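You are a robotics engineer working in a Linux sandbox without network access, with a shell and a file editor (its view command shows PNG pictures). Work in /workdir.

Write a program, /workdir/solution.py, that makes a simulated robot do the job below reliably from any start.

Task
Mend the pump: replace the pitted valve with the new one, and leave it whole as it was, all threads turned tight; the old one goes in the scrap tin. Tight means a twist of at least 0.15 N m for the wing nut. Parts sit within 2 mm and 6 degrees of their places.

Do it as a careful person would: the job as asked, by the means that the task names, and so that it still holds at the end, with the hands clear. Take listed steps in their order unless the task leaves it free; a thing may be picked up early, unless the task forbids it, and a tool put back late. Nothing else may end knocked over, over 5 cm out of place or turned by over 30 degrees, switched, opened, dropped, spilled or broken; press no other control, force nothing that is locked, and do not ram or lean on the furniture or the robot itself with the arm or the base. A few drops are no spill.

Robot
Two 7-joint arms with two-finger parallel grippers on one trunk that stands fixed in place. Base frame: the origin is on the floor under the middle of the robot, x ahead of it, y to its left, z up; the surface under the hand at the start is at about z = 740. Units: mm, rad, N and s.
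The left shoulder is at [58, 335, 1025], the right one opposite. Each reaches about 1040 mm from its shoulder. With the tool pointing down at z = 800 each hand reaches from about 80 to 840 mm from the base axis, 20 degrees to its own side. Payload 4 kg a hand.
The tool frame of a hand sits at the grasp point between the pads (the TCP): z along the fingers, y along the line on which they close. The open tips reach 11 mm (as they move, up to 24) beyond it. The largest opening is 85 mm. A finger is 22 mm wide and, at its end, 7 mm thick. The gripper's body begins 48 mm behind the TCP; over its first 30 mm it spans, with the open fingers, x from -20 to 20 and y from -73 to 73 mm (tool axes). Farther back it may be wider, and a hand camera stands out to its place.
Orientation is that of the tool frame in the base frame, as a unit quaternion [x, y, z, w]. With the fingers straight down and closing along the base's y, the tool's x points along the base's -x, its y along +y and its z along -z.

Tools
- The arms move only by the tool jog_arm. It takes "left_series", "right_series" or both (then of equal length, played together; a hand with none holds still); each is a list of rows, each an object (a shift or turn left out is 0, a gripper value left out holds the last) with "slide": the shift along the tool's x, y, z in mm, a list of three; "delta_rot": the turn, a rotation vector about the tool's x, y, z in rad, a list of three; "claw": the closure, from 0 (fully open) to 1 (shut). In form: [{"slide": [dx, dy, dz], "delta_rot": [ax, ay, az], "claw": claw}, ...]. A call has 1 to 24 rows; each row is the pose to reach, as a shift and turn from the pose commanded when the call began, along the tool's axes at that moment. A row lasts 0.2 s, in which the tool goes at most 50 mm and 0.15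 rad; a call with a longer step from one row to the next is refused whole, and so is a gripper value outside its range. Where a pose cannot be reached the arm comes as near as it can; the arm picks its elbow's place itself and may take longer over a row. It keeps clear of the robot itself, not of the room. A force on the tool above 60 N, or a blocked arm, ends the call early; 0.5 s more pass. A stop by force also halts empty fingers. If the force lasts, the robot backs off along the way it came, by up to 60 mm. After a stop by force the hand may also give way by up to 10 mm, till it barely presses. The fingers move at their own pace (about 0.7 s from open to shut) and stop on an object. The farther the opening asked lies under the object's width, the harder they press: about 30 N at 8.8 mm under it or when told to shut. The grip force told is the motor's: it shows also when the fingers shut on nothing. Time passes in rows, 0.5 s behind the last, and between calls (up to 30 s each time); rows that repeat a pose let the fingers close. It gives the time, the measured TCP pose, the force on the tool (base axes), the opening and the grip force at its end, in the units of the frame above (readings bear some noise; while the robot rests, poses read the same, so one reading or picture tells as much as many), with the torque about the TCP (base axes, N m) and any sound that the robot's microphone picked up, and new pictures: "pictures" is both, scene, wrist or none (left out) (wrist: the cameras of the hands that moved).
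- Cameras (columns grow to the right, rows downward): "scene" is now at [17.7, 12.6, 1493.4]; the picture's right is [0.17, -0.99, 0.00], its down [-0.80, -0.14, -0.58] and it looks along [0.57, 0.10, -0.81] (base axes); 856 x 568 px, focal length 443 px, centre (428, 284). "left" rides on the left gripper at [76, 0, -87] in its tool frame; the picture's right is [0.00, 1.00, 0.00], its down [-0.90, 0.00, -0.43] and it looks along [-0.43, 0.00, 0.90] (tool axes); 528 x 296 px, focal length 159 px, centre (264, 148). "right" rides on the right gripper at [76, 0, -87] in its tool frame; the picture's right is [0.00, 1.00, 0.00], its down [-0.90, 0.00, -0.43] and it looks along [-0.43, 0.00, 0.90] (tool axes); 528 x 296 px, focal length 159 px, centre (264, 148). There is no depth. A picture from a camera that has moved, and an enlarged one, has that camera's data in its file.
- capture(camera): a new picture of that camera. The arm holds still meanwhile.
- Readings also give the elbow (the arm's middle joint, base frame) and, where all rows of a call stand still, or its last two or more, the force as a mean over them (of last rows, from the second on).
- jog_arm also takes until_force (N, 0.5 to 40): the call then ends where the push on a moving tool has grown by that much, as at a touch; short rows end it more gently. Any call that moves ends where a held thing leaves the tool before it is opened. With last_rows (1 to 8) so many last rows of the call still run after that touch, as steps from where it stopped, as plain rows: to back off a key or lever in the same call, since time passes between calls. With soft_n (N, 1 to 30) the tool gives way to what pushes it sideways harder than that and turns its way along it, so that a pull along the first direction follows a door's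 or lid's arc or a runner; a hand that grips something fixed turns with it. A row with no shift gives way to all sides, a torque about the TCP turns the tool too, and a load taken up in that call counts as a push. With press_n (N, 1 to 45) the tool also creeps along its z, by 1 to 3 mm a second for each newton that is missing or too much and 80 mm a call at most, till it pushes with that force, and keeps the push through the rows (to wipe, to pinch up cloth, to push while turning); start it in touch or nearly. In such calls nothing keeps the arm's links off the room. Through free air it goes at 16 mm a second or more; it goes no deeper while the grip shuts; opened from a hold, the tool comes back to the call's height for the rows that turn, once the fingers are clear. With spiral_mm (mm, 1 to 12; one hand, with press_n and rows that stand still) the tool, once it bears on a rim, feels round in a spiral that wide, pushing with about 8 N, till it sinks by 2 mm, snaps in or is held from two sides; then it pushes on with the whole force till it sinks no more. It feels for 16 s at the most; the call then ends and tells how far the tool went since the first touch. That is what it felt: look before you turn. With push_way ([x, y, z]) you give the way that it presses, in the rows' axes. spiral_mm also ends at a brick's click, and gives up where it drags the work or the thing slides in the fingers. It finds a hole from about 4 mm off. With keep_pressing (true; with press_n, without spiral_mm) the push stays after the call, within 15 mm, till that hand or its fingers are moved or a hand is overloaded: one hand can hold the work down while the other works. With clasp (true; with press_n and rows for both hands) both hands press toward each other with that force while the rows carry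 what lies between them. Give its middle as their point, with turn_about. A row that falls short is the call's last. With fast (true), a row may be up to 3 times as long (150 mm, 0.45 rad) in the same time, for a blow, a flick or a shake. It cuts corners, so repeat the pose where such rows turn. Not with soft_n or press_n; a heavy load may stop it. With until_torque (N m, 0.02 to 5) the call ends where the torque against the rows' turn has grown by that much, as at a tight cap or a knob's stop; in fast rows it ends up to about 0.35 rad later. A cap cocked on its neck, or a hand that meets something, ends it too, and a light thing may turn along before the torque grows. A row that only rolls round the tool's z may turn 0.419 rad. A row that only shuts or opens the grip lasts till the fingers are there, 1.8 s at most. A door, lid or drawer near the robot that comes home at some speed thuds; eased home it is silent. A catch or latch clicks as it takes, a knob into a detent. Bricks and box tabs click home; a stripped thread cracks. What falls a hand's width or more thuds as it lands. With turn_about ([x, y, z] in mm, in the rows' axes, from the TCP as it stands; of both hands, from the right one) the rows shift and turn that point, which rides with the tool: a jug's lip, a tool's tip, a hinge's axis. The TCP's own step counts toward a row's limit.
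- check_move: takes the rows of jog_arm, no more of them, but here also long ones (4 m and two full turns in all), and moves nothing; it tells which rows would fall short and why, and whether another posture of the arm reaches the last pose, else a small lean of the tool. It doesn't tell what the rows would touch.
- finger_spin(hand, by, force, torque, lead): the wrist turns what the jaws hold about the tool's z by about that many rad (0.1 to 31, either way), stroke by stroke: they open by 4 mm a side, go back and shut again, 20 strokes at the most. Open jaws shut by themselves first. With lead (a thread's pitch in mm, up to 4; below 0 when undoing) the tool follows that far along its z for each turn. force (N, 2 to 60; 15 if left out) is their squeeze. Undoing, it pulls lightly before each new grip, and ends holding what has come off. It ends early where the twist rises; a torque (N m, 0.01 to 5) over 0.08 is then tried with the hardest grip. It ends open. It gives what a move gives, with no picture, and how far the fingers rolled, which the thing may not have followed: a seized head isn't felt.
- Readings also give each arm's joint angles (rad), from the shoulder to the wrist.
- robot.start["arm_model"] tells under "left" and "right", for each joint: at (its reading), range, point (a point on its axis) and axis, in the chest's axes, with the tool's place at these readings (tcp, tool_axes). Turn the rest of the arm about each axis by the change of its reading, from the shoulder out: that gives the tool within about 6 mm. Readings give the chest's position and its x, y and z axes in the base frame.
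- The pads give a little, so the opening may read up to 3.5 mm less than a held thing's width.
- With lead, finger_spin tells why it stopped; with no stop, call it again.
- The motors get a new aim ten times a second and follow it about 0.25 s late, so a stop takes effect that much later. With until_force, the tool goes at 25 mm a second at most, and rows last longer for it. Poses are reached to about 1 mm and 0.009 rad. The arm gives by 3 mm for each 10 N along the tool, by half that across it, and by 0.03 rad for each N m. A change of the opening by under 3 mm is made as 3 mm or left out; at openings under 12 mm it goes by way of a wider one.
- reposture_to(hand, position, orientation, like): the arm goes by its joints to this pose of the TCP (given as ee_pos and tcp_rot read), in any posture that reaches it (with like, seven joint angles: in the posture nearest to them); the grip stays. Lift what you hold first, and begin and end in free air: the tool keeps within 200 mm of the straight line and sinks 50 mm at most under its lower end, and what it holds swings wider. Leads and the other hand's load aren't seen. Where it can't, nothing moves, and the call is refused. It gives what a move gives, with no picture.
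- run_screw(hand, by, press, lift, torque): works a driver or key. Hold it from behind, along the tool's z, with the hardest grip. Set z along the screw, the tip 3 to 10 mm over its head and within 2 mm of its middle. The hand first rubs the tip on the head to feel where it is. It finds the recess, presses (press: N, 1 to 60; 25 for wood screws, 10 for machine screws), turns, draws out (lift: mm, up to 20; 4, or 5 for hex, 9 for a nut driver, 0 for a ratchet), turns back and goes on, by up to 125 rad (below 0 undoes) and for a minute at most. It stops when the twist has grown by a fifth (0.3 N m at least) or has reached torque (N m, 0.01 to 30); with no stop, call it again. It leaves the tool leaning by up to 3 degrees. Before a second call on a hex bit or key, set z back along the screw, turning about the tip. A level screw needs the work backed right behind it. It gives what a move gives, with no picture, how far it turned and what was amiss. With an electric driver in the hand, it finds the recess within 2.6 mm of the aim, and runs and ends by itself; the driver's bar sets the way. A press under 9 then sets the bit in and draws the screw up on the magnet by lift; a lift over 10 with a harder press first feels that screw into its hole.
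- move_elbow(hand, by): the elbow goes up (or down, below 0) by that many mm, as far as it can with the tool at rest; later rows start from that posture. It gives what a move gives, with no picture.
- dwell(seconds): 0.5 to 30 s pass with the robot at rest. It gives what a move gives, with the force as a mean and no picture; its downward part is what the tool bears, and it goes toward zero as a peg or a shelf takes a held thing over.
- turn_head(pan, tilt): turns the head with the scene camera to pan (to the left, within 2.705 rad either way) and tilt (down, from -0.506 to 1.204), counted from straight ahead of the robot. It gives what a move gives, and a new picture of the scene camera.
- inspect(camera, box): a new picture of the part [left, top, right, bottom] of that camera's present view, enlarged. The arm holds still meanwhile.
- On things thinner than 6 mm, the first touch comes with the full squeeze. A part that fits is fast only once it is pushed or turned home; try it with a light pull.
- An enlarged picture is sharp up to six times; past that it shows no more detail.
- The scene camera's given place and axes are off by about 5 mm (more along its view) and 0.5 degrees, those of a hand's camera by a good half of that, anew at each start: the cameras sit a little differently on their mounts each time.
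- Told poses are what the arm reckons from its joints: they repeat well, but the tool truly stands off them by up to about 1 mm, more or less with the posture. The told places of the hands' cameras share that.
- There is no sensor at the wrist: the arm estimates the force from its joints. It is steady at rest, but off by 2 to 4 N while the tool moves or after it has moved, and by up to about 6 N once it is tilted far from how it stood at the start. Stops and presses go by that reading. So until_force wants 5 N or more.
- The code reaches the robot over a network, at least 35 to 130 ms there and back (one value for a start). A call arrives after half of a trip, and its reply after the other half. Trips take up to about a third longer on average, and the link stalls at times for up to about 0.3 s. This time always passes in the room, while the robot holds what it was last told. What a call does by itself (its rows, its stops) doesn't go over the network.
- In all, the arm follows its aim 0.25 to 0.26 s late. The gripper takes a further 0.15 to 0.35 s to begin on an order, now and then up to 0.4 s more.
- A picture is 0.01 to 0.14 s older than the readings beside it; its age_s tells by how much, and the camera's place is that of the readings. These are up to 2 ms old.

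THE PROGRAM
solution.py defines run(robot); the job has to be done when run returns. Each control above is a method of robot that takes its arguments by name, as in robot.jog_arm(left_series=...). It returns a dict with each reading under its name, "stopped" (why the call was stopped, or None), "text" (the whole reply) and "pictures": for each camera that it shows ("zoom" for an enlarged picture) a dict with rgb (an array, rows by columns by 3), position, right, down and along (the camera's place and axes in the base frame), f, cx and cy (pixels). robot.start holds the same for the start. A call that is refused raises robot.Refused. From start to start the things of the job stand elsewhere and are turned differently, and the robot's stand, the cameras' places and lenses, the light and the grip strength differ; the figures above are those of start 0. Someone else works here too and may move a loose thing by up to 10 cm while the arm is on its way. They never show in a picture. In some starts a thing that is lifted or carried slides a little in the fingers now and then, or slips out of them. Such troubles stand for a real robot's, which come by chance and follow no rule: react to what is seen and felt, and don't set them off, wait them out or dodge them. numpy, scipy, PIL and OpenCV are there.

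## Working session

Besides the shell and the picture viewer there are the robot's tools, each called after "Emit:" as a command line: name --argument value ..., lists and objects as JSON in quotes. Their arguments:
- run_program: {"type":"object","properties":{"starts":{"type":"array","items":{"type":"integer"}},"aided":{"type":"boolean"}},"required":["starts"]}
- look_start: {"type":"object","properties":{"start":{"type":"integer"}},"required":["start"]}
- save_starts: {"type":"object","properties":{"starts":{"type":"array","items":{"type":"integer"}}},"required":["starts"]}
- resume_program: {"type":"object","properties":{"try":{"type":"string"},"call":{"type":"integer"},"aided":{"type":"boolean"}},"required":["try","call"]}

Start 0 reads:
time: 0.0
left_ee_pos: [455.0, 297.2, 1087.4]
left_tcp_rot: [0.0, 1.0, 0.0, 0.0]
left_force: [0.4, 0.3, -0.1]
left_moment: [-0.03, 0.07, -0.02]
left_gripper_width: 85.0
left_grasp_force: 0.1
left_joint angles: [-0.447, 0.271, -0.703, 1.478, 0.175, 1.457, 2.883]
left_elbow: [155.0, 383.0, 1431.2]
right_ee_pos: [435.3, -146.7, 1076.8]
right_tcp_rot: [-0.002, 1.0, 0.001, 0.001]
right_force: [0.0, -0.2, 0.0]
right_moment: [0.03, -0.01, 0.0]
right_gripper_width: 85.0
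right_grasp_force: 0.1
right_joint angles: [-0.037, 0.326, -0.689, 1.445, 0.206, 1.443, 2.492]
right_elbow: [191.0, -342.0, 1424.9]
chest position: [-0.1, -0.0, 1024.9]
chest axes: [[1.0, 0.0004, 0.0], [-0.0004, 1.0, 0.0], [0.0, 0.0, 1.0]]
head pan, tilt: [0.171, 0.949]
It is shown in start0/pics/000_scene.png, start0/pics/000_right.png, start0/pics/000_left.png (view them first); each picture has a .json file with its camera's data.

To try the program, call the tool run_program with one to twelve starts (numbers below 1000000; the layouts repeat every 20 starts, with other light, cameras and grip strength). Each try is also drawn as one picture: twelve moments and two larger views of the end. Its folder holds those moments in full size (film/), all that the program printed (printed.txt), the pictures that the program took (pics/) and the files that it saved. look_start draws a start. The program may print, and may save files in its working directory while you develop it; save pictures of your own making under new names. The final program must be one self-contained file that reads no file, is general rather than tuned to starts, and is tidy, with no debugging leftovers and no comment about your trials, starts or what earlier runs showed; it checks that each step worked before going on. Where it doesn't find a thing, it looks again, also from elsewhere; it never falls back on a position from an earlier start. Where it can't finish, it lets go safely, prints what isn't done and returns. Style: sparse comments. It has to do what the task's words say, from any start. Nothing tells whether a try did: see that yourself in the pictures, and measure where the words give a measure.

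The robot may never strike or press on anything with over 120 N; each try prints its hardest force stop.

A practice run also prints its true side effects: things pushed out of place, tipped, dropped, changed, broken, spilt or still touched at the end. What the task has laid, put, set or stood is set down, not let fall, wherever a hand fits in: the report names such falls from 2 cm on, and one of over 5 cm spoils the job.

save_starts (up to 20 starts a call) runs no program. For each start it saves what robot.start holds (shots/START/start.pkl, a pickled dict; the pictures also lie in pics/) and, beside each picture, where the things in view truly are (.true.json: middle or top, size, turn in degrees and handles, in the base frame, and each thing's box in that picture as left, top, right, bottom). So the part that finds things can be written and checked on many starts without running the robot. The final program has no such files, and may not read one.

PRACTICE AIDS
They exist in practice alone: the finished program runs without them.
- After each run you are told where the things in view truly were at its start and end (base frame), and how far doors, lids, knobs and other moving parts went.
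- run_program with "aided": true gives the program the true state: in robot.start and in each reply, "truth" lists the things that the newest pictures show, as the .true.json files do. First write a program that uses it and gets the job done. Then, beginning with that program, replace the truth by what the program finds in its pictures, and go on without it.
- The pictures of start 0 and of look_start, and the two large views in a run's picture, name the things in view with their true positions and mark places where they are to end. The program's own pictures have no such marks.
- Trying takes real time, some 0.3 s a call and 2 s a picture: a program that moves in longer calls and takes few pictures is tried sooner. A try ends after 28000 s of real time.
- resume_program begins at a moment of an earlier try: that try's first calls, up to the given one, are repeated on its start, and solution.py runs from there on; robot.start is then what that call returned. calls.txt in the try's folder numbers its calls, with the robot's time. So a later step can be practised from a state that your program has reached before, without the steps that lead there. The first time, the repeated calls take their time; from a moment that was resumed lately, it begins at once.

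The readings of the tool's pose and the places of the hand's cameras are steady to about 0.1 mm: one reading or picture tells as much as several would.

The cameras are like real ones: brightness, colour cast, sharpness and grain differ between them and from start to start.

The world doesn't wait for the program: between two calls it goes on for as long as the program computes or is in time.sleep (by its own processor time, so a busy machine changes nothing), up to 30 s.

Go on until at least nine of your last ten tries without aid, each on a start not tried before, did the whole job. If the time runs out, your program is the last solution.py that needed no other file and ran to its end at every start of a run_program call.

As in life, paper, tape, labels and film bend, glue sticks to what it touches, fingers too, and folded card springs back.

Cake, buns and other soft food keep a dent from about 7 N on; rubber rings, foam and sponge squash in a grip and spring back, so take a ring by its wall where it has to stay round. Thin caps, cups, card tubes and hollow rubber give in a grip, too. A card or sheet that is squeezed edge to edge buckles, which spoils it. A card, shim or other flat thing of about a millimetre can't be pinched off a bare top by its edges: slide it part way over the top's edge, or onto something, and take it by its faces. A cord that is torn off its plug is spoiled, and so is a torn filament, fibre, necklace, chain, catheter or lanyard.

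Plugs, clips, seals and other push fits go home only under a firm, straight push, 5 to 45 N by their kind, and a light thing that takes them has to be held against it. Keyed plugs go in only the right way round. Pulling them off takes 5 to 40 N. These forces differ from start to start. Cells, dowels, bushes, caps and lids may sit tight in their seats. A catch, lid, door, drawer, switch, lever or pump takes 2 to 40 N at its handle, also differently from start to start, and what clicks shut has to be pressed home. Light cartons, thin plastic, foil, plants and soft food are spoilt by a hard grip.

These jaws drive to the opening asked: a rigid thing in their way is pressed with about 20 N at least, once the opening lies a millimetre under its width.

```bash
cd /workdir; ls -laR . | head -50; for f in start0/pics/*.json; do echo $f; cat $f; echo; done; nproc; free -g; python3 -c "import cv2, scipy, numpy; print(cv2.__version__, scipy.__version__, numpy.__version__)"; pip list 2>/dev/null
```

```text
.:
total 16
drwxr-xr-x  4 agent agent 4096 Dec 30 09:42 .
drwxr-xr-x 22 root  root  4096 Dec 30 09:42 ..
drwxr-xr-x  2 agent agent 4096 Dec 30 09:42 pics
drwxr-xr-x  3 agent agent 4096 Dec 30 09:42 start0

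./pics:
total 8
drwxr-xr-x 2 agent agent 4096 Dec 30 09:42 .
drwxr-xr-x 4 agent agent 4096 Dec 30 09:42 ..

./start0:
total 12
drwxr-xr-x 3 agent agent 4096 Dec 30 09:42 .
drwxr-xr-x 4 agent agent 4096 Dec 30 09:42 ..
drwxr-xr-x 2 agent agent 4096 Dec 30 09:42 pics

./start0/pics:
total 1212
drwxr-xr-x 2 agent agent   4096 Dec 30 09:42 .
drwxr-xr-x 3 agent agent   4096 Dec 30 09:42 ..
-rw-r--r-- 1 agent agent    193 Jan  1  1970 000_left.json
-rw-r--r-- 1 agent agent 262867 Jan  1  1970 000_left.png
-rw-r--r-- 1 agent agent    192 Jan  1  1970 000_right.json
-rw-r--r-- 1 agent agent 252303 Jan  1  1970 000_right.png
-rw-r--r-- 1 agent agent    192 Jan  1  1970 000_scene.json
-rw-r--r-- 1 agent agent 697429 Jan  1  1970 000_scene.png
start0/pics/000_left.json
{"position": [378.2, 297.9, 1174.6], "right": [-0.0008, 1.0, 0.0005], "down": [0.9023, 0.0005, 0.4312], "along": [0.4312, 0.0008, -0.9023], "f": 159.3, "cx": 264.0, "cy": 148.0, "age_s": 0.034}
start0/pics/000_right.json
{"position": [359.0, -148.0, 1164.8], "right": [-0.0041, 1.0, 0.0017], "down": [0.9018, 0.003, 0.4321], "along": [0.4321, 0.0033, -0.9018], "f": 159.3, "cx": 264.0, "cy": 148.0, "age_s": 0.03}
start0/pics/000_scene.json
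{"position": [17.7, 12.6, 1493.4], "right": [0.1698, -0.9855, 0.0], "down": [-0.801, -0.138, -0.5826], "along": [0.5741, 0.0989, -0.8128], "f": 442.9, "cx": 428.0, "cy": 284.0, "age_s": 0.034}
2
               total        used        free      shared  buff/cache   available
Mem:               3           0           3           0           0           3
Swap:              0           0           0
4.12.0 1.16.1 2.3.5
```

View /workdir/start0/pics/000_scene.png

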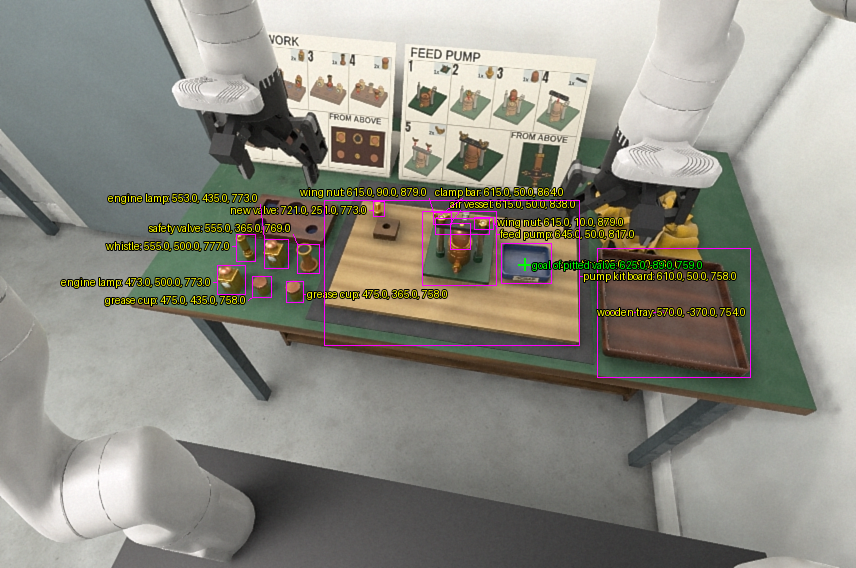

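View /workdir/start0/pics/000_right.png

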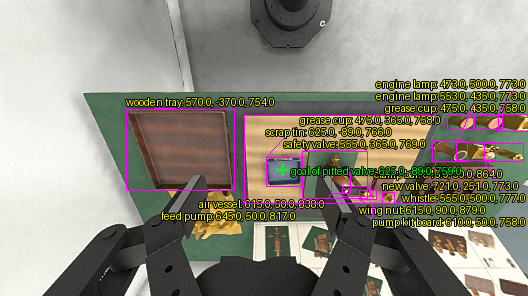

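View /workdir/start0/pics/000_left.png

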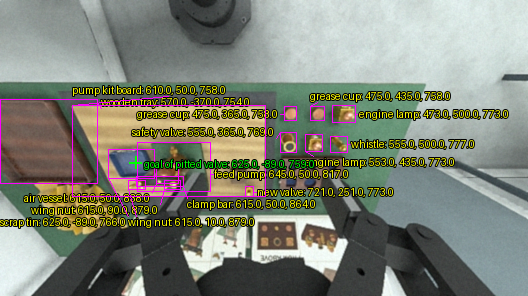

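Emit:
save_starts --starts '[0,1,2,3,4,5,6,7,8,9,10,11,12,13,14,15,16,17,18,19]'

```text
shots/0: start.pkl, pics/000_scene.true.json, pics/000_right.true.json, pics/000_left.true.json
shots/1: start.pkl, pics/000_scene.true.json, pics/000_right.true.json, pics/000_left.true.json
shots/2: start.pkl, pics/000_scene.true.json, pics/000_right.true.json, pics/000_left.true.json
shots/3: start.pkl, pics/000_scene.true.json, pics/000_right.true.json, pics/000_left.true.json
shots/4: start.pkl, pics/000_scene.true.json, pics/000_right.true.json, pics/000_left.true.json
shots/5: start.pkl, pics/000_scene.true.json, pics/000_right.true.json, pics/000_left.true.json
shots/6: start.pkl, pics/000_scene.true.json, pics/000_right.true.json, pics/000_left.true.json
shots/7: start.pkl, pics/000_scene.true.json, pics/000_right.true.json, pics/000_left.true.json
shots/8: start.pkl, pics/000_scene.true.json, pics/000_right.true.json, pics/000_left.true.json
shots/9: start.pkl, pics/000_scene.true.json, pics/000_right.true.json, pics/000_left.true.json
shots/10: start.pkl, pics/000_scene.true.json, pics/000_right.true.json, pics/000_left.true.json
shots/11: start.pkl, pics/000_scene.true.json, pics/000_right.true.json, pics/000_left.true.json
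shots/12: start.pkl, pics/000_scene.true.json, pics/000_right.true.json, pics/000_left.true.json
shots/13: start.pkl, pics/000_scene.true.json, pics/000_right.true.json, pics/000_left.true.json
shots/14: start.pkl, pics/000_scene.true.json, pics/000_right.true.json, pics/000_left.true.json
shots/15: start.pkl, pics/000_scene.true.json, pics/000_right.true.json, pics/000_left.true.json
shots/16: start.pkl, pics/000_scene.true.json, pics/000_right.true.json, pics/000_left.true.json
shots/17: start.pkl, pics/000_scene.true.json, pics/000_right.true.json, pics/000_left.true.json
shots/18: start.pkl, pics/000_scene.true.json, pics/000_right.true.json, pics/000_left.true.json
shots/19: start.pkl, pics/000_scene.true.json, pics/000_right.true.json, pics/000_left.true.json
```

```bash
cd /workdir; ls -R shots/0; cat shots/0/pics/000_scene.true.json; echo; python3 -c "
import pickle
s=pickle.load(open('shots/0/start.pkl','rb'))
for k,v in s.items():
    if k=='pictures':
        for c,p in v.items(): print(c,{a:(b if a!='rgb' else b.shape) for a,b in p.items()})
    else: print(k,':',v)
"
```

```text
shots/0:
pics
start.pkl

shots/0/pics:
000_left.json
000_left.png
000_left.true.json
000_right.json
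000_right.png
000_right.true.json
000_scene.json
000_scene.png
000_scene.true.json
{"time_s": 0.0, "things": [{"name": "new valve", "centre": [721.0, 251.0, 773.0], "size": [26.0, 26.0, 36.0], "yaw": -132.0, "tilt": 0, "foot_top_z": [755.0, 791.0], "box": [373, 201, 384, 216]}, {"name": "air vessel", "centre": [615.0, 50.0, 838.0], "size": [40.0, 40.0, 55.0], "yaw": -90.0, "tilt": 0, "foot_top_z": [811.0, 866.0], "box": [450, 223, 470, 249]}, {"name": "clamp bar", "centre": [615.0, 50.0, 864.0], "size": [106.0, 22.0, 10.0], "yaw": -90.0, "tilt": 0, "foot_top_z": [859.0, 869.0], "box": [435, 218, 489, 234]}, {"name": "wing nut", "centre": [615.0, 90.0, 879.0], "size": [34.0, 16.0, 21.0], "yaw": -90.0, "tilt": 0, "foot_top_z": [869.0, 890.0], "box": [433, 212, 451, 224]}, {"name": "wing nut", "centre": [615.0, 10.0, 879.0], "size": [34.0, 16.0, 21.0], "yaw": -90.0, "tilt": 0, "foot_top_z": [869.0, 890.0], "box": [474, 217, 493, 229]}, {"name": "pump tin", "top": [625.0, -89.0, 759.0], "size": [94.0, 79.0], "yaw": -86.0}, {"name": "grease cup", "centre": [475.0, 365.0, 758.0], "size": [29.0, 29.0, 36.0], "yaw": -90.0, "tilt": 0, "foot_top_z": [740.0, 776.0], "box": [286, 281, 303, 302]}, {"name": "safety valve", "centre": [555.0, 365.0, 769.0], "size": [38.0, 38.0, 58.0], "yaw": -90.0, "tilt": 0, "foot_top_z": [740.0, 798.0], "box": [297, 244, 319, 273]}, {"name": "grease cup", "centre": [475.0, 435.0, 758.0], "size": [29.0, 29.0, 36.0], "yaw": -90.0, "tilt": 0, "foot_top_z": [740.0, 776.0], "box": [252, 276, 271, 297]}, {"name": "engine lamp", "centre": [553.0, 435.0, 773.0], "size": [32.0, 35.0, 66.0], "yaw": -90.0, "tilt": 0, "foot_top_z": [740.0, 806.0], "box": [264, 239, 288, 268]}, {"name": "scrap tin", "centre": [625.0, -89.0, 766.0], "size": [100.0, 85.0, 22.0], "yaw":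 -86.0, "tilt": 0, "foot_top_z": [755.0, 777.0], "box": [501, 243, 551, 283]}, {"name": "engine lamp", "centre": [473.0, 500.0, 773.0], "size": [32.0, 35.0, 66.0], "yaw": -90.0, "tilt": 0, "foot_top_z": [740.0, 806.0], "box": [217, 265, 245, 294]}, {"name": "whistle", "centre": [555.0, 500.0, 777.0], "size": [20.0, 20.0, 75.0], "yaw": -90.0, "tilt": 0, "foot_top_z": [740.0, 815.0], "box": [236, 234, 255, 261]}, {"name": "feed pump", "centre": [645.0, 50.0, 817.0], "size": [140.0, 170.0, 123.0], "yaw": -90.0, "tilt": 0, "foot_top_z": [755.0, 878.0], "box": [422, 211, 496, 285]}, {"name": "wooden tray", "centre": [570.0, -370.0, 754.0], "size": [250.0, 250.0, 28.0], "yaw": -90.0, "tilt": 0, "foot_top_z": [740.0, 768.0], "box": [597, 248, 750, 377]}, {"name": "pump kit board", "centre": [610.0, 50.0, 758.0], "size": [500.0, 300.0, 30.0], "yaw": -90.0, "tilt": 0, "foot_top_z": [743.0, 773.0], "box": [324, 200, 579, 345]}]}
stopped : None
text : time: 0.0
left_ee_pos: [455.0, 297.2, 1087.4]
left_tcp_rot: [0.0, 1.0, 0.0, 0.0]
left_force: [0.4, 0.3, -0.1]
left_moment: [-0.03, 0.07, -0.02]
left_gripper_width: 85.0
left_grasp_force: 0.1
left_joint angles: [-0.447, 0.271, -0.703, 1.478, 0.175, 1.457, 2.883]
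left_elbow: [155.0, 383.0, 1431.2]
right_ee_pos: [435.3, -146.7, 1076.8]
right_tcp_rot: [-0.002, 1.0, 0.001, 0.001]
right_force: [0.0, -0.2, 0.0]
right_moment: [0.03, -0.01, 0.0]
right_gripper_width: 85.0
right_grasp_force: 0.1
right_joint angles: [-0.037, 0.326, -0.689, 1.445, 0.206, 1.443, 2.492]
right_elbow: [191.0, -342.0, 1424.9]
chest position: [-0.1, -0.0, 1024.9]
chest axes: [[1.0, 0.0004, 0.0], [-0.0004, 1.0, 0.0], [0.0, 0.0, 1.0]]
head pan, tilt: [0.171, 0.949]
time : 0.0
left_ee_pos : [455.0, 297.2, 1087.4]
left_tcp_rot : [0.0, 1.0, 0.0, 0.0]
left_force : [0.4, 0.3, -0.1]
left_moment : [-0.03, 0.07, -0.02]
left_gripper_width : 85.0
left_grasp_force : 0.1
left_joint angles : [-0.447, 0.271, -0.703, 1.478, 0.175, 1.457, 2.883]
left_elbow : [155.0, 383.0, 1431.2]
right_ee_pos : [435.3, -146.7, 1076.8]
right_tcp_rot : [-0.002, 1.0, 0.001, 0.001]
right_force : [0.0, -0.2, 0.0]
right_moment : [0.03, -0.01, 0.0]
right_gripper_width : 85.0
right_grasp_force : 0.1
right_joint angles : [-0.037, 0.326, -0.689, 1.445, 0.206, 1.443, 2.492]
right_elbow : [191.0, -342.0, 1424.9]
chest position : [-0.1, -0.0, 1024.9]
chest axes : [[1.0, 0.0004, 0.0], [-0.0004, 1.0, 0.0], [0.0, 0.0, 1.0]]
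head pan, tilt : [0.171, 0.949]
scene {'position': array([  17.7,   12.6, 1493.4]), 'right': array([ 0.1698, -0.9855,  0.    ]), 'down': array([-0.801 , -0.138 , -0.5826]), 'along': array([ 0.5741,  0.0989, -0.8128]), 'f': 442.9, 'cx': 428.0, 'cy': 284.0, 'age_s': 0.034, 'rgb': (568, 856, 3)}
right {'position': array([ 359. , -148. , 1164.8]), 'right': array([-0.0041,  1.    ,  0.0017]), 'down': array([0.9018, 0.003 , 0.4321]), 'along': array([ 0.4321,  0.0033, -0.9018]), 'f': 159.3, 'cx': 264.0, 'cy': 148.0, 'age_s': 0.03, 'rgb': (296, 528, 3)}
left {'position': array([ 378.2,  297.9, 1174.6]), 'right': array([-8.e-04,  1.e+00,  5.e-04]), 'down': array([9.023e-01, 5.000e-04, 4.312e-01]), 'along': array([ 4.312e-01,  8.000e-04, -9.023e-01]), 'f': 159.3, 'cx': 264.0, 'cy': 148.0, 'age_s': 0.034, 'rgb': (296, 528, 3)}
arm_model : {'left': {'at': [-0.44698, 0.27, -0.70302, 1.47829, 0.17506, 1.45665, 2.88416], 'range': [[-3.05433, 3.05433], [-2.19911, 2.19911], [-3.05433, 3.05433], [0.03491, 2.53073], [-3.05433, 3.05433], [-2.04204, 2.04204], [-3.05433, 3.05433]], 'point': [[60.0, 330.0, -128.4], [57.7, 334.8, 0.0], [105.5, 364.9, 202.8], [154.7, 383.0, 406.6], [353.4, 324.1, 384.0], [455.1, 297.1, 372.0], [455.1, 297.0, 204.5]], 'axis': [[0.0, 0.0, -1.0], [-0.4322, 0.9018, 0.0], [0.2406, 0.1153, 0.9638], [0.2321, 0.9573, -0.1725], [0.9607, -0.2534, -0.1137], [0.2551, 0.9669, 0.0006], [0.0003, 0.0005, -1.0]], 'slides': [False, False, False, False, False, False, False], 'tcp': [455.2, 297.1, 62.5], 'tool_axes': [[-1.0, 0.0005, -0.0003], [0.0005, 1.0, 0.0005], [0.0003, 0.0005, -1.0]]}, 'right': {'at': [-0.03735, 0.3262, -0.68871, 1.44443, 0.20647, 1.44251, 2.49303], 'range': [[-3.05433, 3.05433], [-2.19911, 2.19911], [-3.05433, 3.05433], [0.03491, 2.53073], [-3.05433, 3.05433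], [-2.04204, 2.04204], [-3.05433, 3.05433]], 'point': [[60.0, -330.0, -128.4], [59.8, -335.4, 0.0], [126.9, -344.3, 199.3], [190.7, -341.7, 399.9], [351.4, -211.3, 374.9], [434.9, -147.5, 361.5], [435.0, -147.1, 194.1]], 'axis': [[0.0, 0.0, 1.0], [0.0374, 0.9993, 0.0], [-0.3202, 0.012, -0.9473], [-0.5728, 0.794, 0.2037], [-0.7889, -0.6014, 0.1261], [-0.6062, 0.7953, 0.0003], [-0.0013, -0.0014, 1.0]], 'slides': [False, False, False, False, False, False, False], 'tcp': [435.2, -146.9, 52.0], 'tool_axes': [[-1.0, -0.0027, -0.0013], [-0.0027, 1.0, 0.0014], [0.0013, 0.0014, -1.0]]}}
```

```bash
cd /workdir; python3 -c "
import json,pickle
for i in range(20):
    print('---',i)
    s=pickle.load(open(f'shots/{i}/start.pkl','rb'))
    print(s['left_ee_pos'],s['right_ee_pos'],s.get('head pan, tilt'),s.get('chest position'))
    d=json.load(open(f'shots/{i}/pics/000_scene.true.json'))
    for t in (d if isinstance(d,list) else d['things']):
        print({k:v for k,v in t.items() if k!='box'})
" | cut -c1-220 | head -120
```

```text
--- 0
[455.0, 297.2, 1087.4] [435.3, -146.7, 1076.8] [0.171, 0.949] [-0.1, -0.0, 1024.9]
{'name': 'new valve', 'centre': [721.0, 251.0, 773.0], 'size': [26.0, 26.0, 36.0], 'yaw': -132.0, 'tilt': 0, 'foot_top_z': [755.0, 791.0]}
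{'name': 'air vessel', 'centre': [615.0, 50.0, 838.0], 'size': [40.0, 40.0, 55.0], 'yaw': -90.0, 'tilt': 0, 'foot_top_z': [811.0, 866.0]}
{'name': 'clamp bar', 'centre': [615.0, 50.0, 864.0], 'size': [106.0, 22.0, 10.0], 'yaw': -90.0, 'tilt': 0, 'foot_top_z': [859.0, 869.0]}
{'name': 'wing nut', 'centre': [615.0, 90.0, 879.0], 'size': [34.0, 16.0, 21.0], 'yaw': -90.0, 'tilt': 0, 'foot_top_z': [869.0, 890.0]}
{'name': 'wing nut', 'centre': [615.0, 10.0, 879.0], 'size': [34.0, 16.0, 21.0], 'yaw': -90.0, 'tilt': 0, 'foot_top_z': [869.0, 890.0]}
{'name': 'pump tin', 'top': [625.0, -89.0, 759.0], 'size': [94.0, 79.0], 'yaw': -86.0}
{'name': 'grease cup', 'centre': [475.0, 365.0, 758.0], 'size': [29.0, 29.0, 36.0], 'yaw': -90.0, 'tilt': 0, 'foot_top_z': [740.0, 776.0]}
{'name': 'safety valve', 'centre': [555.0, 365.0, 769.0], 'size': [38.0, 38.0, 58.0], 'yaw': -90.0, 'tilt': 0, 'foot_top_z': [740.0, 798.0]}
{'name': 'grease cup', 'centre': [475.0, 435.0, 758.0], 'size': [29.0, 29.0, 36.0], 'yaw': -90.0, 'tilt': 0, 'foot_top_z': [740.0, 776.0]}
{'name': 'engine lamp', 'centre': [553.0, 435.0, 773.0], 'size': [32.0, 35.0, 66.0], 'yaw': -90.0, 'tilt': 0, 'foot_top_z': [740.0, 806.0]}
{'name': 'scrap tin', 'centre': [625.0, -89.0, 766.0], 'size': [100.0, 85.0, 22.0], 'yaw': -86.0, 'tilt': 0, 'foot_top_z': [755.0, 777.0]}
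{'name': 'engine lamp', 'centre': [473.0, 500.0, 773.0], 'size': [32.0, 35.0, 66.0], 'yaw': -90.0, 'tilt': 0, 'foot_top_z': [740.0, 806.0]}
{'name': 'whistle', 'centre': [555.0, 500.0, 777.0], 'size': [20.0, 20.0, 75.0], 'yaw': -90.0, 'tilt': 0, 'foot_top_z': [740.0, 815.0]}
{'name': 'feed pump', 'centre': [645.0, 50.0, 817.0], 'size': [140.0, 170.0, 123.0], 'yaw': -90.0, 'tilt': 0, 'foot_top_z': [755.0, 878.0]}
{'name': 'wooden tray', 'centre': [570.0, -370.0, 754.0], 'size': [250.0, 250.0, 28.0], 'yaw': -90.0, 'tilt': 0, 'foot_top_z': [740.0, 768.0]}
{'name': 'pump kit board', 'centre': [610.0, 50.0, 758.0], 'size': [500.0, 300.0, 30.0], 'yaw': -90.0, 'tilt': 0, 'foot_top_z': [743.0, 773.0]}
--- 1
[439.7, 136.0, 1128.0] [436.9, -141.9, 1120.8] [0.042, 0.915] [-0.2, 0.1, 1025.0]
{'name': 'new valve', 'centre': [565.0, 121.0, 773.0], 'size': [26.0, 26.0, 36.0], 'yaw': 31.0, 'tilt': 0, 'foot_top_z': [755.0, 791.0]}
{'name': 'air vessel', 'centre': [515.0, 0.0, 838.0], 'size': [40.0, 40.0, 55.0], 'yaw': -90.0, 'tilt': 0, 'foot_top_z': [811.0, 866.0]}
{'name': 'clamp bar', 'centre': [515.0, 0.0, 864.0], 'size': [106.0, 22.0, 10.0], 'yaw': -90.0, 'tilt': 0, 'foot_top_z': [859.0, 869.0]}
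{'name': 'wing nut', 'centre': [515.0, 40.0, 879.0], 'size': [34.0, 16.0, 21.0], 'yaw': -90.0, 'tilt': 0, 'foot_top_z': [869.0, 890.0]}
{'name': 'wing nut', 'centre': [515.0, -40.0, 879.0], 'size': [34.0, 16.0, 21.0], 'yaw': -90.0, 'tilt': 0, 'foot_top_z': [869.0, 890.0]}
{'name': 'pump tin', 'top': [580.0, -175.0, 759.0], 'size': [94.0, 79.0], 'yaw': -90.0}
{'name': 'scrap tin', 'centre': [580.0, -175.0, 766.0], 'size': [100.0, 85.0, 22.0], 'yaw': -90.0, 'tilt': 0, 'foot_top_z': [755.0, 777.0]}
{'name': 'feed pump', 'centre': [545.0, 0.0, 817.0], 'size': [140.0, 170.0, 123.0], 'yaw': -90.0, 'tilt': 0, 'foot_top_z': [755.0, 878.0]}
{'name': 'pump kit board', 'centre': [510.0, 0.0, 758.0], 'size': [500.0, 300.0, 30.0], 'yaw': -90.0, 'tilt': 0, 'foot_top_z': [743.0, 773.0]}
{'name': 'safety valve', 'centre': [455.0, 315.0, 769.0], 'size': [38.0, 38.0, 58.0], 'yaw': -90.0, 'tilt': 0, 'foot_top_z': [740.0, 798.0]}
{'name': 'grease cup', 'centre': [375.0, 315.0, 758.0], 'size': [29.0, 29.0, 36.0], 'yaw': -90.0, 'tilt': 0, 'foot_top_z': [740.0, 776.0]}
{'name': 'engine lamp', 'centre': [453.0, 385.0, 773.0], 'size': [32.0, 35.0, 66.0], 'yaw': -90.0, 'tilt': 0, 'foot_top_z': [740.0, 806.0]}
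--- 2
[348.9, 139.2, 1158.8] [360.4, -109.6, 1171.2] [0.124, 0.972] [0.1, 0.0, 1024.8]
{'name': 'new valve', 'centre': [449.0, 229.0, 773.0], 'size': [26.0, 26.0, 36.0], 'yaw': 159.0, 'tilt': 0, 'foot_top_z': [755.0, 791.0]}
{'name': 'air vessel', 'centre': [465.0, 0.0, 838.0], 'size': [40.0, 40.0, 55.0], 'yaw': -90.0, 'tilt': 0, 'foot_top_z': [811.0, 866.0]}
{'name': 'clamp bar', 'centre': [465.0, 0.0, 864.0], 'size': [106.0, 22.0, 10.0], 'yaw': -90.0, 'tilt': 0, 'foot_top_z': [859.0, 869.0]}
{'name': 'wing nut', 'centre': [465.0, 40.0, 879.0], 'size': [34.0, 16.0, 21.0], 'yaw': -90.0, 'tilt': 0, 'foot_top_z': [869.0, 890.0]}
{'name': 'wing nut', 'centre': [465.0, -40.0, 879.0], 'size': [34.0, 16.0, 21.0], 'yaw': -90.0, 'tilt': 0, 'foot_top_z': [869.0, 890.0]}
{'name': 'pump tin', 'top': [530.0, -175.0, 759.0], 'size': [94.0, 79.0], 'yaw': -90.0}
{'name': 'feed pump', 'centre': [495.0, 0.0, 817.0], 'size': [140.0, 170.0, 123.0], 'yaw': -90.0, 'tilt': 0, 'foot_top_z': [755.0, 878.0]}
{'name': 'safety valve', 'centre': [405.0, 315.0, 769.0], 'size': [38.0, 38.0, 58.0], 'yaw': -90.0, 'tilt': 0, 'foot_top_z': [740.0, 798.0]}
{'name': 'grease cup', 'centre': [325.0, 315.0, 758.0], 'size': [29.0, 29.0, 36.0], 'yaw': -90.0, 'tilt': 0, 'foot_top_z': [740.0, 776.0]}
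{'name': 'pump kit board', 'centre': [460.0, 0.0, 758.0], 'size': [500.0, 300.0, 30.0], 'yaw': -90.0, 'tilt': 0, 'foot_top_z': [743.0, 773.0]}
{'name': 'scrap tin', 'centre': [530.0, -175.0, 766.0], 'size': [100.0, 85.0, 22.0], 'yaw': -90.0, 'tilt': 0, 'foot_top_z': [755.0, 777.0]}
--- 3
[441.2, 129.8, 1069.0] [437.4, -322.2, 1091.3] [-0.11, 0.942] [0.1, -0.0, 1024.8]
{'name': 'new valve', 'centre': [584.0, 55.0, 773.0], 'size': [26.0, 26.0, 36.0], 'yaw': -68.0, 'tilt': 0, 'foot_top_z': [755.0, 791.0]}
{'name': 'air vessel', 'centre': [465.0, -100.0, 838.0], 'size': [40.0, 40.0, 55.0], 'yaw': -90.0, 'tilt': 0, 'foot_top_z': [811.0, 866.0]}
{'name': 'clamp bar', 'centre': [465.0, -100.0, 864.0], 'size': [106.0, 22.0, 10.0], 'yaw': -90.0, 'tilt': 0, 'foot_top_z': [859.0, 869.0]}
{'name': 'wing nut', 'centre': [465.0, -60.0, 879.0], 'size': [34.0, 16.0, 21.0], 'yaw': -90.0, 'tilt': 0, 'foot_top_z': [869.0, 890.0]}
{'name': 'wing nut', 'centre': [465.0, -140.0, 879.0], 'size': [34.0, 16.0, 21.0], 'yaw': -90.0, 'tilt': 0, 'foot_top_z': [869.0, 890.0]}
{'name': 'pump tin', 'top': [530.0, -275.0, 759.0], 'size': [94.0, 79.0], 'yaw': -90.0}
{'name': 'safety valve', 'centre': [405.0, 215.0, 769.0], 'size': [38.0, 38.0, 58.0], 'yaw': -90.0, 'tilt': 0, 'foot_top_z': [740.0, 798.0]}
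{'name': 'engine lamp', 'centre': [403.0, 285.0, 773.0], 'size': [32.0, 35.0, 66.0], 'yaw': -90.0, 'tilt': 0, 'foot_top_z': [740.0, 806.0]}
{'name': 'grease cup', 'centre': [325.0, 215.0, 758.0], 'size': [29.0, 29.0, 36.0], 'yaw': -90.0, 'tilt': 0, 'foot_top_z': [740.0, 776.0]}
{'name': 'scrap tin', 'centre': [530.0, -275.0, 766.0], 'size': [100.0, 85.0, 22.0], 'yaw': -90.0, 'tilt': 0, 'foot_top_z': [755.0, 777.0]}
{'name': 'grease cup', 'centre': [325.0, 285.0, 758.0], 'size': [29.0, 29.0, 36.0], 'yaw': -90.0, 'tilt': 0, 'foot_top_z': [740.0, 776.0]}
{'name': 'carrying block', 'centre': [520.0, 295.0, 752.0], 'size': [190.0, 120.0, 24.0], 'yaw': -90.0, 'tilt': 0, 'foot_top_z': [740.0, 764.0]}
{'name': 'whistle', 'centre': [405.0, 350.0, 777.0], 'size': [20.0, 20.0, 75.0], 'yaw': -90.0, 'tilt': 0, 'foot_top_z': [740.0, 815.0]}
{'name': 'feed pump', 'centre': [495.0, -100.0, 817.0], 'size': [140.0, 170.0, 123.0], 'yaw': -90.0, 'tilt': 0, 'foot_top_z': [755.0, 878.0]}
{'name': 'engine lamp', 'centre': [323.0, 350.0, 773.0], 'size': [32.0, 35.0, 66.0], 'yaw': -90.0, 'tilt': 0, 'foot_top_z': [740.0, 806.0]}
{'name': 'pump kit board', 'centre': [460.0, -100.0, 758.0], 'size': [500.0, 300.0, 30.0], 'yaw': -90.0, 'tilt': 0, 'foot_top_z': [743.0, 773.0]}
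--- 4
[445.9, 112.1, 1071.8] [409.8, -209.1, 1149.9] [-0.091, 0.829] [-0.0, -0.0, 1024.7]
{'name': 'new valve', 'centre': [600.0, 58.0, 773.0], 'size': [26.0, 26.0, 36.0], 'yaw': -125.0, 'tilt': 0, 'foot_top_z': [755.0, 791.0]}
{'name': 'air vessel', 'centre': [665.0, -50.0, 838.0], 'size': [40.0, 40.0, 55.0], 'yaw': -90.0, 'tilt': 0, 'foot_top_z': [811.0, 866.0]}
{'name': 'clamp bar', 'centre': [665.0, -50.0, 864.0], 'size': [106.0, 22.0, 10.0], 'yaw': -90.0, 'tilt': 0, 'foot_top_z': [859.0, 869.0]}
{'name': 'wing nut', 'centre': [665.0, -10.0, 879.0], 'size': [34.0, 16.0, 21.0], 'yaw': -90.0, 'tilt': 0, 'foot_top_z': [869.0, 890.0]}
{'name': 'wing nut', 'centre': [665.0, -90.0, 879.0], 'size': [34.0, 16.0, 21.0], 'yaw': -90.0, 'tilt': 0, 'foot_top_z': [869.0, 890.0]}
{'name': 'pump tin', 'top': [730.0, -225.0, 759.0], 'size': [94.0, 79.0], 'yaw': -90.0}
{'name': 'grease cup', 'centre': [525.0, 265.0, 758.0], 'size': [29.0, 29.0, 36.0], 'yaw': -90.0, 'tilt': 0, 'foot_top_z': [740.0, 776.0]}
{'name': 'safety valve', 'centre': [605.0, 265.0, 769.0], 'size': [38.0, 38.0, 58.0], 'yaw': -90.0, 'tilt': 0, 'foot_top_z': [740.0, 798.0]}
{'name': 'grease cup', 'centre': [525.0, 335.0, 758.0], 'size': [29.0, 29.0, 36.0], 'yaw': -90.0, 'tilt': 0, 'foot_top_z': [740.0, 776.0]}
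{'name': 'engine lamp', 'centre': [603.0, 335.0, 773.0], 'size': [32.0, 35.0, 66.0], 'yaw': -90.0, 'tilt': 0, 'foot_top_z': [740.0, 806.0]}
{'name': 'feed pump', 'centre': [695.0, -50.0, 817.0], 'size': [140.0, 170.0, 123.0], 'yaw': -90.0, 'tilt': 0, 'foot_top_z': [755.0, 878.0]}
{'name': 'pump kit board', 'centre': [660.0, -50.0, 758.0], 'size': [500.0, 300.0, 30.0], 'yaw': -90.0, 'tilt': 0, 'foot_top_z': [743.0, 773.0]}
{'name': 'engine lamp', 'centre': [523.0, 400.0, 773.0], 'size': [32.0, 35.0, 66.0], 'yaw': -90.0, 'tilt': 0, 'foot_top_z': [740.0, 806.0]}
{'name': 'whistle', 'centre': [605.0, 400.0, 777.0], 'size': [20.0, 20.0, 75.0], 'yaw': -90.0, 'tilt': 0, 'foot_top_z': [740.0, 815.0]}
--- 5
[440.0, 131.7, 1090.2] [426.9, -336.6, 1081.9] [-0.173, 0.904] [-0.0, 0.1, 1024.8]
{'name': 'new valve', 'centre': [491.0, 4.0, 773.0], 'size': [26.0, 26.0, 36.0], 'yaw': 12.0, 'tilt': 0, 'foot_top_z': [755.0, 791.0]}
{'name': 'air vessel', 'centre': [565.0, -100.0, 838.0], 'size': [40.0, 40.0, 55.0], 'yaw': -90.0, 'tilt': 0, 'foot_top_z': [811.0, 866.0]}
{'name': 'clamp bar', 'centre': [565.0, -100.0, 864.0], 'size': [106.0, 22.0, 10.0], 'yaw': -90.0, 'tilt': 0, 'foot_top_z': [859.0, 869.0]}
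{'name': 'wing nut', 'centre': [565.0, -60.0, 879.0], 'size': [34.0, 16.0, 21.0], 'yaw': -90.0, 'tilt': 0, 'foot_top_z': [869.0, 890.0]}
{'name': 'wing nut', 'centre': [565.0, -140.0, 879.0], 'size': [34.0, 16.0, 21.0], 'yaw': -90.0, 'tilt': 0, 'foot_top_z': [869.0, 890.0]}
{'name': 'pump tin', 'top': [630.0, -275.0, 759.0], 'size': [94.0, 79.0], 'yaw': -90.0}
{'name': 'grease cup', 'centre': [425.0, 215.0, 758.0], 'size': [29.0, 29.0, 36.0], 'yaw': -90.0, 'tilt': 0, 'foot_top_z': [740.0, 776.0]}
{'name': 'safety valve', 'centre': [505.0, 215.0, 769.0], 'size': [38.0, 38.0, 58.0], 'yaw': -90.0, 'tilt': 0, 'foot_top_z': [740.0, 798.0]}
{'name': 'engine lamp', 'centre': [503.0, 285.0, 773.0], 'size': [32.0, 35.0, 66.0], 'yaw': -90.0, 'tilt': 0, 'foot_top_z': [740.0, 806.0]}
{'name': 'grease cup', 'centre': [425.0, 285.0, 758.0], 'size': [29.0, 29.0, 36.0], 'yaw': -90.0, 'tilt': 0, 'foot_top_z': [740.0, 776.0]}
{'name': 'scrap tin', 'centre': [630.0, -275.0, 766.0], 'size': [100.0, 85.0, 22.0], 'yaw': -90.0, 'tilt': 0, 'foot_top_z': [755.0, 777.0]}
{'name': 'whistle', 'centre': [505.0, 350.0, 777.0], 'size': [20.0, 20.0, 75.0], 'yaw': -90.0, 'tilt': 0, 'foot_top_z': [740.0, 815.0]}
{'name': 'engine lamp', 'centre': [423.0, 350.0, 773.0], 'size': [32.0, 35.0, 66.0], 'yaw': -90.0, 'tilt': 0, 'foot_top_z': [740.0, 806.0]}
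{'name': 'wooden tray', 'centre': [520.0, -520.0, 754.0], 'size': [250.0, 250.0, 28.0], 'yaw': -90.0, 'tilt': 0, 'foot_top_z': [740.0, 768.0]}
{'name': 'carrying block', 'centre': [620.0, 295.0, 752.0], 'size': [190.0, 120.0, 24.0], 'yaw': -90.0, 'tilt': 0, 'foot_top_z': [740.0, 764.0]}
{'name': 'feed pump', 'centre': [595.0, -100.0, 817.0], 'size': [140.0, 170.0, 123.0], 'yaw': -90.0, 'tilt': 0, 'foot_top_z': [755.0, 878.0]}
--- 6
[400.5, 226.3, 1125.6] [413.5, -201.0, 1139.8] [-0.063, 0.935] [-0.0, -0.1, 1024.8]
{'name': 'new valve', 'centre': [619.0, 282.0, 754.0], 'size': [26.0, 26.0, 36.0], 'yaw': 70.0, 'tilt': 120, 'foot_top_z': [731.0, 776.0]}
{'name': 'air vessel', 'centre': [515.0, 0.0, 838.0], 'size': [40.0, 40.0, 55.0], 'yaw': -90.0, 'tilt': 0, 'foot_top_z': [811.0, 866.0]}
{'name': 'clamp bar', 'centre': [515.0, 0.0, 864.0], 'size': [106.0, 22.0, 10.0], 'yaw': -90.0, 'tilt': 0, 'foot_top_z': [859.0, 869.0]}
{'name': 'wing nut', 'centre': [515.0, 40.0, 879.0], 'size': [34.0, 16.0, 21.0], 'yaw': -90.0, 'tilt': 0, 'foot_top_z': [869.0, 890.0]}
{'name': 'wing nut', 'centre': [515.0, -40.0, 879.0], 'size': [34.0, 16.0, 21.0], 'yaw': -90.0, 'tilt': 0, 'foot_top_z': [869.0, 890.0]}
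{'name': 'pump tin', 'top': [580.0, -175.0, 759.0], 'size': [94.0, 79.0], 'yaw': -90.0}
{'name': 'safety valve', 'centre': [455.0, 315.0, 769.0], 'size': [38.0, 38.0, 58.0], 'yaw': -90.0, 'tilt': 0, 'foot_top_z': [740.0, 798.0]}
{'name': 'grease cup', 'centre': [375.0, 315.0, 758.0], 'size': [29.0, 29.0, 36.0], 'yaw': -90.0, 'tilt': 0, 'foot_top_z': [740.0, 776.0]}
{'name': 'engine lamp', 'centre': [453.0, 385.0, 773.0], 'size': [32.0, 35.0, 66.0], 'yaw': -90.0, 'tilt': 0, 'foot_top_z': [740.0, 806.0]}
{'name': 'grease cup', 'centre': [375.0, 385.0, 758.0], 'size': [29.0, 29.0, 36.0], 'yaw': -90.0, 'tilt': 0, 'foot_top_z': [740.0, 776.0]}
{'name': 'scrap tin', 'centre': [580.0, -175.0, 766.0], 'size': [100.0, 85.0, 22.0], 'yaw': -90.0, 'tilt': 0, 'foot_top_z': [755.0, 777.0]}
{'name': 'whistle', 'centre': [455.0, 450.0, 777.0], 'size': [20.0, 20.0, 75.0], 'yaw': -90.0, 'tilt': 0, 'foot_top_z': [740.0, 815.0]}
{'name': 'engine lamp', 'centre': [373.0, 450.0, 773.0], 'size': [32.0, 35.0, 66.0], 'yaw': -90.0, 'tilt': 0, 'foot_top_z': [740.0, 806.0]}
{'name': 'feed pump', 'centre': [545.0, 0.0, 817.0], 'size': [140.0, 170.0, 123.0], 'yaw': -90.0, 'tilt': 0, 'foot_top_z': [755.0, 878.0]}
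{'name': 'carrying block', 'centre': [570.0, 395.0, 752.0], 'size': [190.0, 120.0, 24.0], 'yaw': -90.0, 'tilt': 0, 'foot_top_z': [740.0, 764.0]}
--- 7
[447.2, 107.4, 1105.3] [406.1, -216.0, 1156.0] [-0.033, 0.895] [0.0, -0.2, 1024.7]
{'name': 'new valve', 'centre': [553.0, 71.0, 767.0], 'size': [26.0, 26.0, 36.0], 'yaw': -105.0, 'tilt': 111, 'foot_top_z': [743.0, 790.0]}
{'name': 'air vessel', 'centre': [565.0, -100.0, 838.0], 'size': [40.0, 40.0, 55.0], 'yaw': -90.0, 'tilt': 0, 'foot_top_z': [811.0, 866.0]}
{'name': 'clamp bar', 'centre': [565.0, -100.0, 864.0], 'size': [106.0, 22.0, 10.0], 'yaw': -90.0, 'tilt': 0, 'foot_top_z': [859.0, 869.0]}
{'name': 'wing nut', 'centre': [565.0, -60.0, 879.0], 'size': [34.0, 16.0, 21.0], 'yaw': -90.0, 'tilt': 0, 'foot_top_z': [869.0, 890.0]}Traceback (most recent call last):
  File "<string>", line 6, in <module>
    print(s['left_ee_pos'],s['right_ee_pos'],s.get('head pan, tilt'),s.get('chest position'))
    ~~~~~^^^^^^^^^^^^^^^^^^^^^^^^^^^^^^^^^^^^^^^^^^^^^^^^^^^^^^^^^^^^^^^^^^^^^^^^^^^^^^^^^^^^
BrokenPipeError: [Errno 32] Broken pipe
```

```bash
cd /workdir; python3 -c "
import json,pickle
names=set()
for i in range(20):
    T={}
    for c in ['scene','left','right']:
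        d=json.load(open(f'shots/{i}/pics/000_{c}.true.json'))
        for t in d['things']:
            T.setdefault(t['name'],t); names.add(t['name'])
    f=lambda n: (T[n].get('centre'),T[n]['yaw'],T[n].get('tilt')) if n in T else None
    print(i,'vessel',f('air vessel'),'valve',f('new valve'),'tin',f('scrap tin'),'board',f('pump kit board'))
print(names)
"
python3 -c "
import cv2,numpy as np
for k in range(5):
    ims=[cv2.imread(f'shots/{i}/pics/000_scene.png') for i in range(4*k,4*k+4)]
    cv2.imwrite(f'pics/ov{k}.png',np.vstack([np.hstack(ims[:2]),np.hstack(ims[2:])]))
"
```

```text
0 vessel ([615.0, 50.0, 838.0], -90.0, 0) valve ([721.0, 251.0, 773.0], -132.0, 0) tin ([625.0, -89.0, 766.0], -86.0, 0) board ([610.0, 50.0, 758.0], -90.0, 0)
1 vessel ([515.0, 0.0, 838.0], -90.0, 0) valve ([565.0, 121.0, 773.0], 31.0, 0) tin ([580.0, -175.0, 766.0], -90.0, 0) board ([510.0, 0.0, 758.0], -90.0, 0)
2 vessel ([465.0, 0.0, 838.0], -90.0, 0) valve ([449.0, 229.0, 773.0], 159.0, 0) tin ([530.0, -175.0, 766.0], -90.0, 0) board ([460.0, 0.0, 758.0], -90.0, 0)
3 vessel ([465.0, -100.0, 838.0], -90.0, 0) valve ([584.0, 55.0, 773.0], -68.0, 0) tin ([530.0, -275.0, 766.0], -90.0, 0) board ([460.0, -100.0, 758.0], -90.0, 0)
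4 vessel ([665.0, -50.0, 838.0], -90.0, 0) valve ([600.0, 58.0, 773.0], -125.0, 0) tin None board ([660.0, -50.0, 758.0], -90.0, 0)
5 vessel ([565.0, -100.0, 838.0], -90.0, 0) valve ([491.0, 4.0, 773.0], 12.0, 0) tin ([630.0, -275.0, 766.0], -90.0, 0) board None
6 vessel ([515.0, 0.0, 838.0], -90.0, 0) valve ([619.0, 282.0, 754.0], 70.0, 120) tin ([580.0, -175.0, 766.0], -90.0, 0) board None
7 vessel ([565.0, -100.0, 838.0], -90.0, 0) valve ([553.0, 71.0, 767.0], -105.0, 111) tin ([575.0, -239.0, 766.0], 7.0, 0) board ([560.0, -100.0, 758.0], -90.0, 0)
8 vessel ([665.0, 50.0, 838.0], -90.0, 0) valve ([580.0, 60.0, 773.0], 158.0, 0) tin None board None
9 vessel ([465.0, 50.0, 838.0], -90.0, 0) valve ([448.0, 282.0, 773.0], -164.0, 0) tin ([530.0, -125.0, 766.0], -90.0, 0) board ([460.0, 50.0, 758.0], -90.0, 0)
10 vessel ([565.0, 50.0, 838.0], -90.0, 0) valve ([704.0, 148.0, 773.0], 76.0, 0) tin None board ([560.0, 50.0, 758.0], -90.0, 0)
11 vessel ([465.0, -50.0, 838.0], -90.0, 0) valve ([464.0, 147.0, 773.0], -162.0, 0) tin ([530.0, -225.0, 766.0], -90.0, 0) board ([460.0, -50.0, 758.0], -90.0, 0)
12 vessel ([465.0, 50.0, 838.0], -90.0, 0) valve ([373.0, 47.0, 773.0], 49.0, 0) tin ([530.0, -125.0, 766.0], -90.0, 0) board ([460.0, 50.0, 758.0], -90.0, 0)
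13 vessel ([465.0, 50.0, 838.0], -90.0, 0) valve ([618.0, 229.0, 761.0], 150.0, 0) tin ([530.0, -125.0, 766.0], -90.0, 0) board ([460.0, 50.0, 758.0], -90.0, 0)
14 vessel ([515.0, 100.0, 838.0], -90.0, 0) valve ([460.0, 225.0, 773.0], -79.0, 0) tin None board ([510.0, 100.0, 758.0], -90.0, 0)
15 vessel ([565.0, -100.0, 838.0], -90.0, 0) valve ([578.0, 28.0, 773.0], -11.0, 0) tin None board ([560.0, -100.0, 758.0], -90.0, 0)
16 vessel ([465.0, -50.0, 838.0], -90.0, 0) valve ([587.0, 134.0, 767.0], -92.0, 111) tin ([530.0, -225.0, 766.0], -90.0, 0) board ([460.0, -50.0, 758.0], -90.0, 0)
17 vessel ([515.0, -100.0, 838.0], -90.0, 0) valve ([633.0, 130.0, 773.0], 162.0, 0) tin ([580.0, -275.0, 766.0], -90.0, 0) board ([510.0, -100.0, 758.0], -90.0, 0)
18 vessel ([565.0, 0.0, 838.0], -90.0, 0) valve ([596.0, 102.0, 773.0], 93.0, 0) tin ([630.0, -175.0, 766.0], -90.0, 0) board ([560.0, 0.0, 758.0], -90.0, 0)
19 vessel ([515.0, 50.0, 838.0], -90.0, 0) valve ([481.0, 180.0, 773.0], -34.0, 0) tin ([580.0, -125.0, 766.0], -90.0, 0) board ([510.0, 50.0, 758.0], -90.0, 0)
{'new valve', 'pump kit board', 'grease cup', 'safety valve', 'wing nut', 'whistle', 'feed pump', 'air vessel', 'scrap tin', 'pump tin', 'wooden tray', 'carrying block', 'clamp bar', 'engine lamp'}
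```

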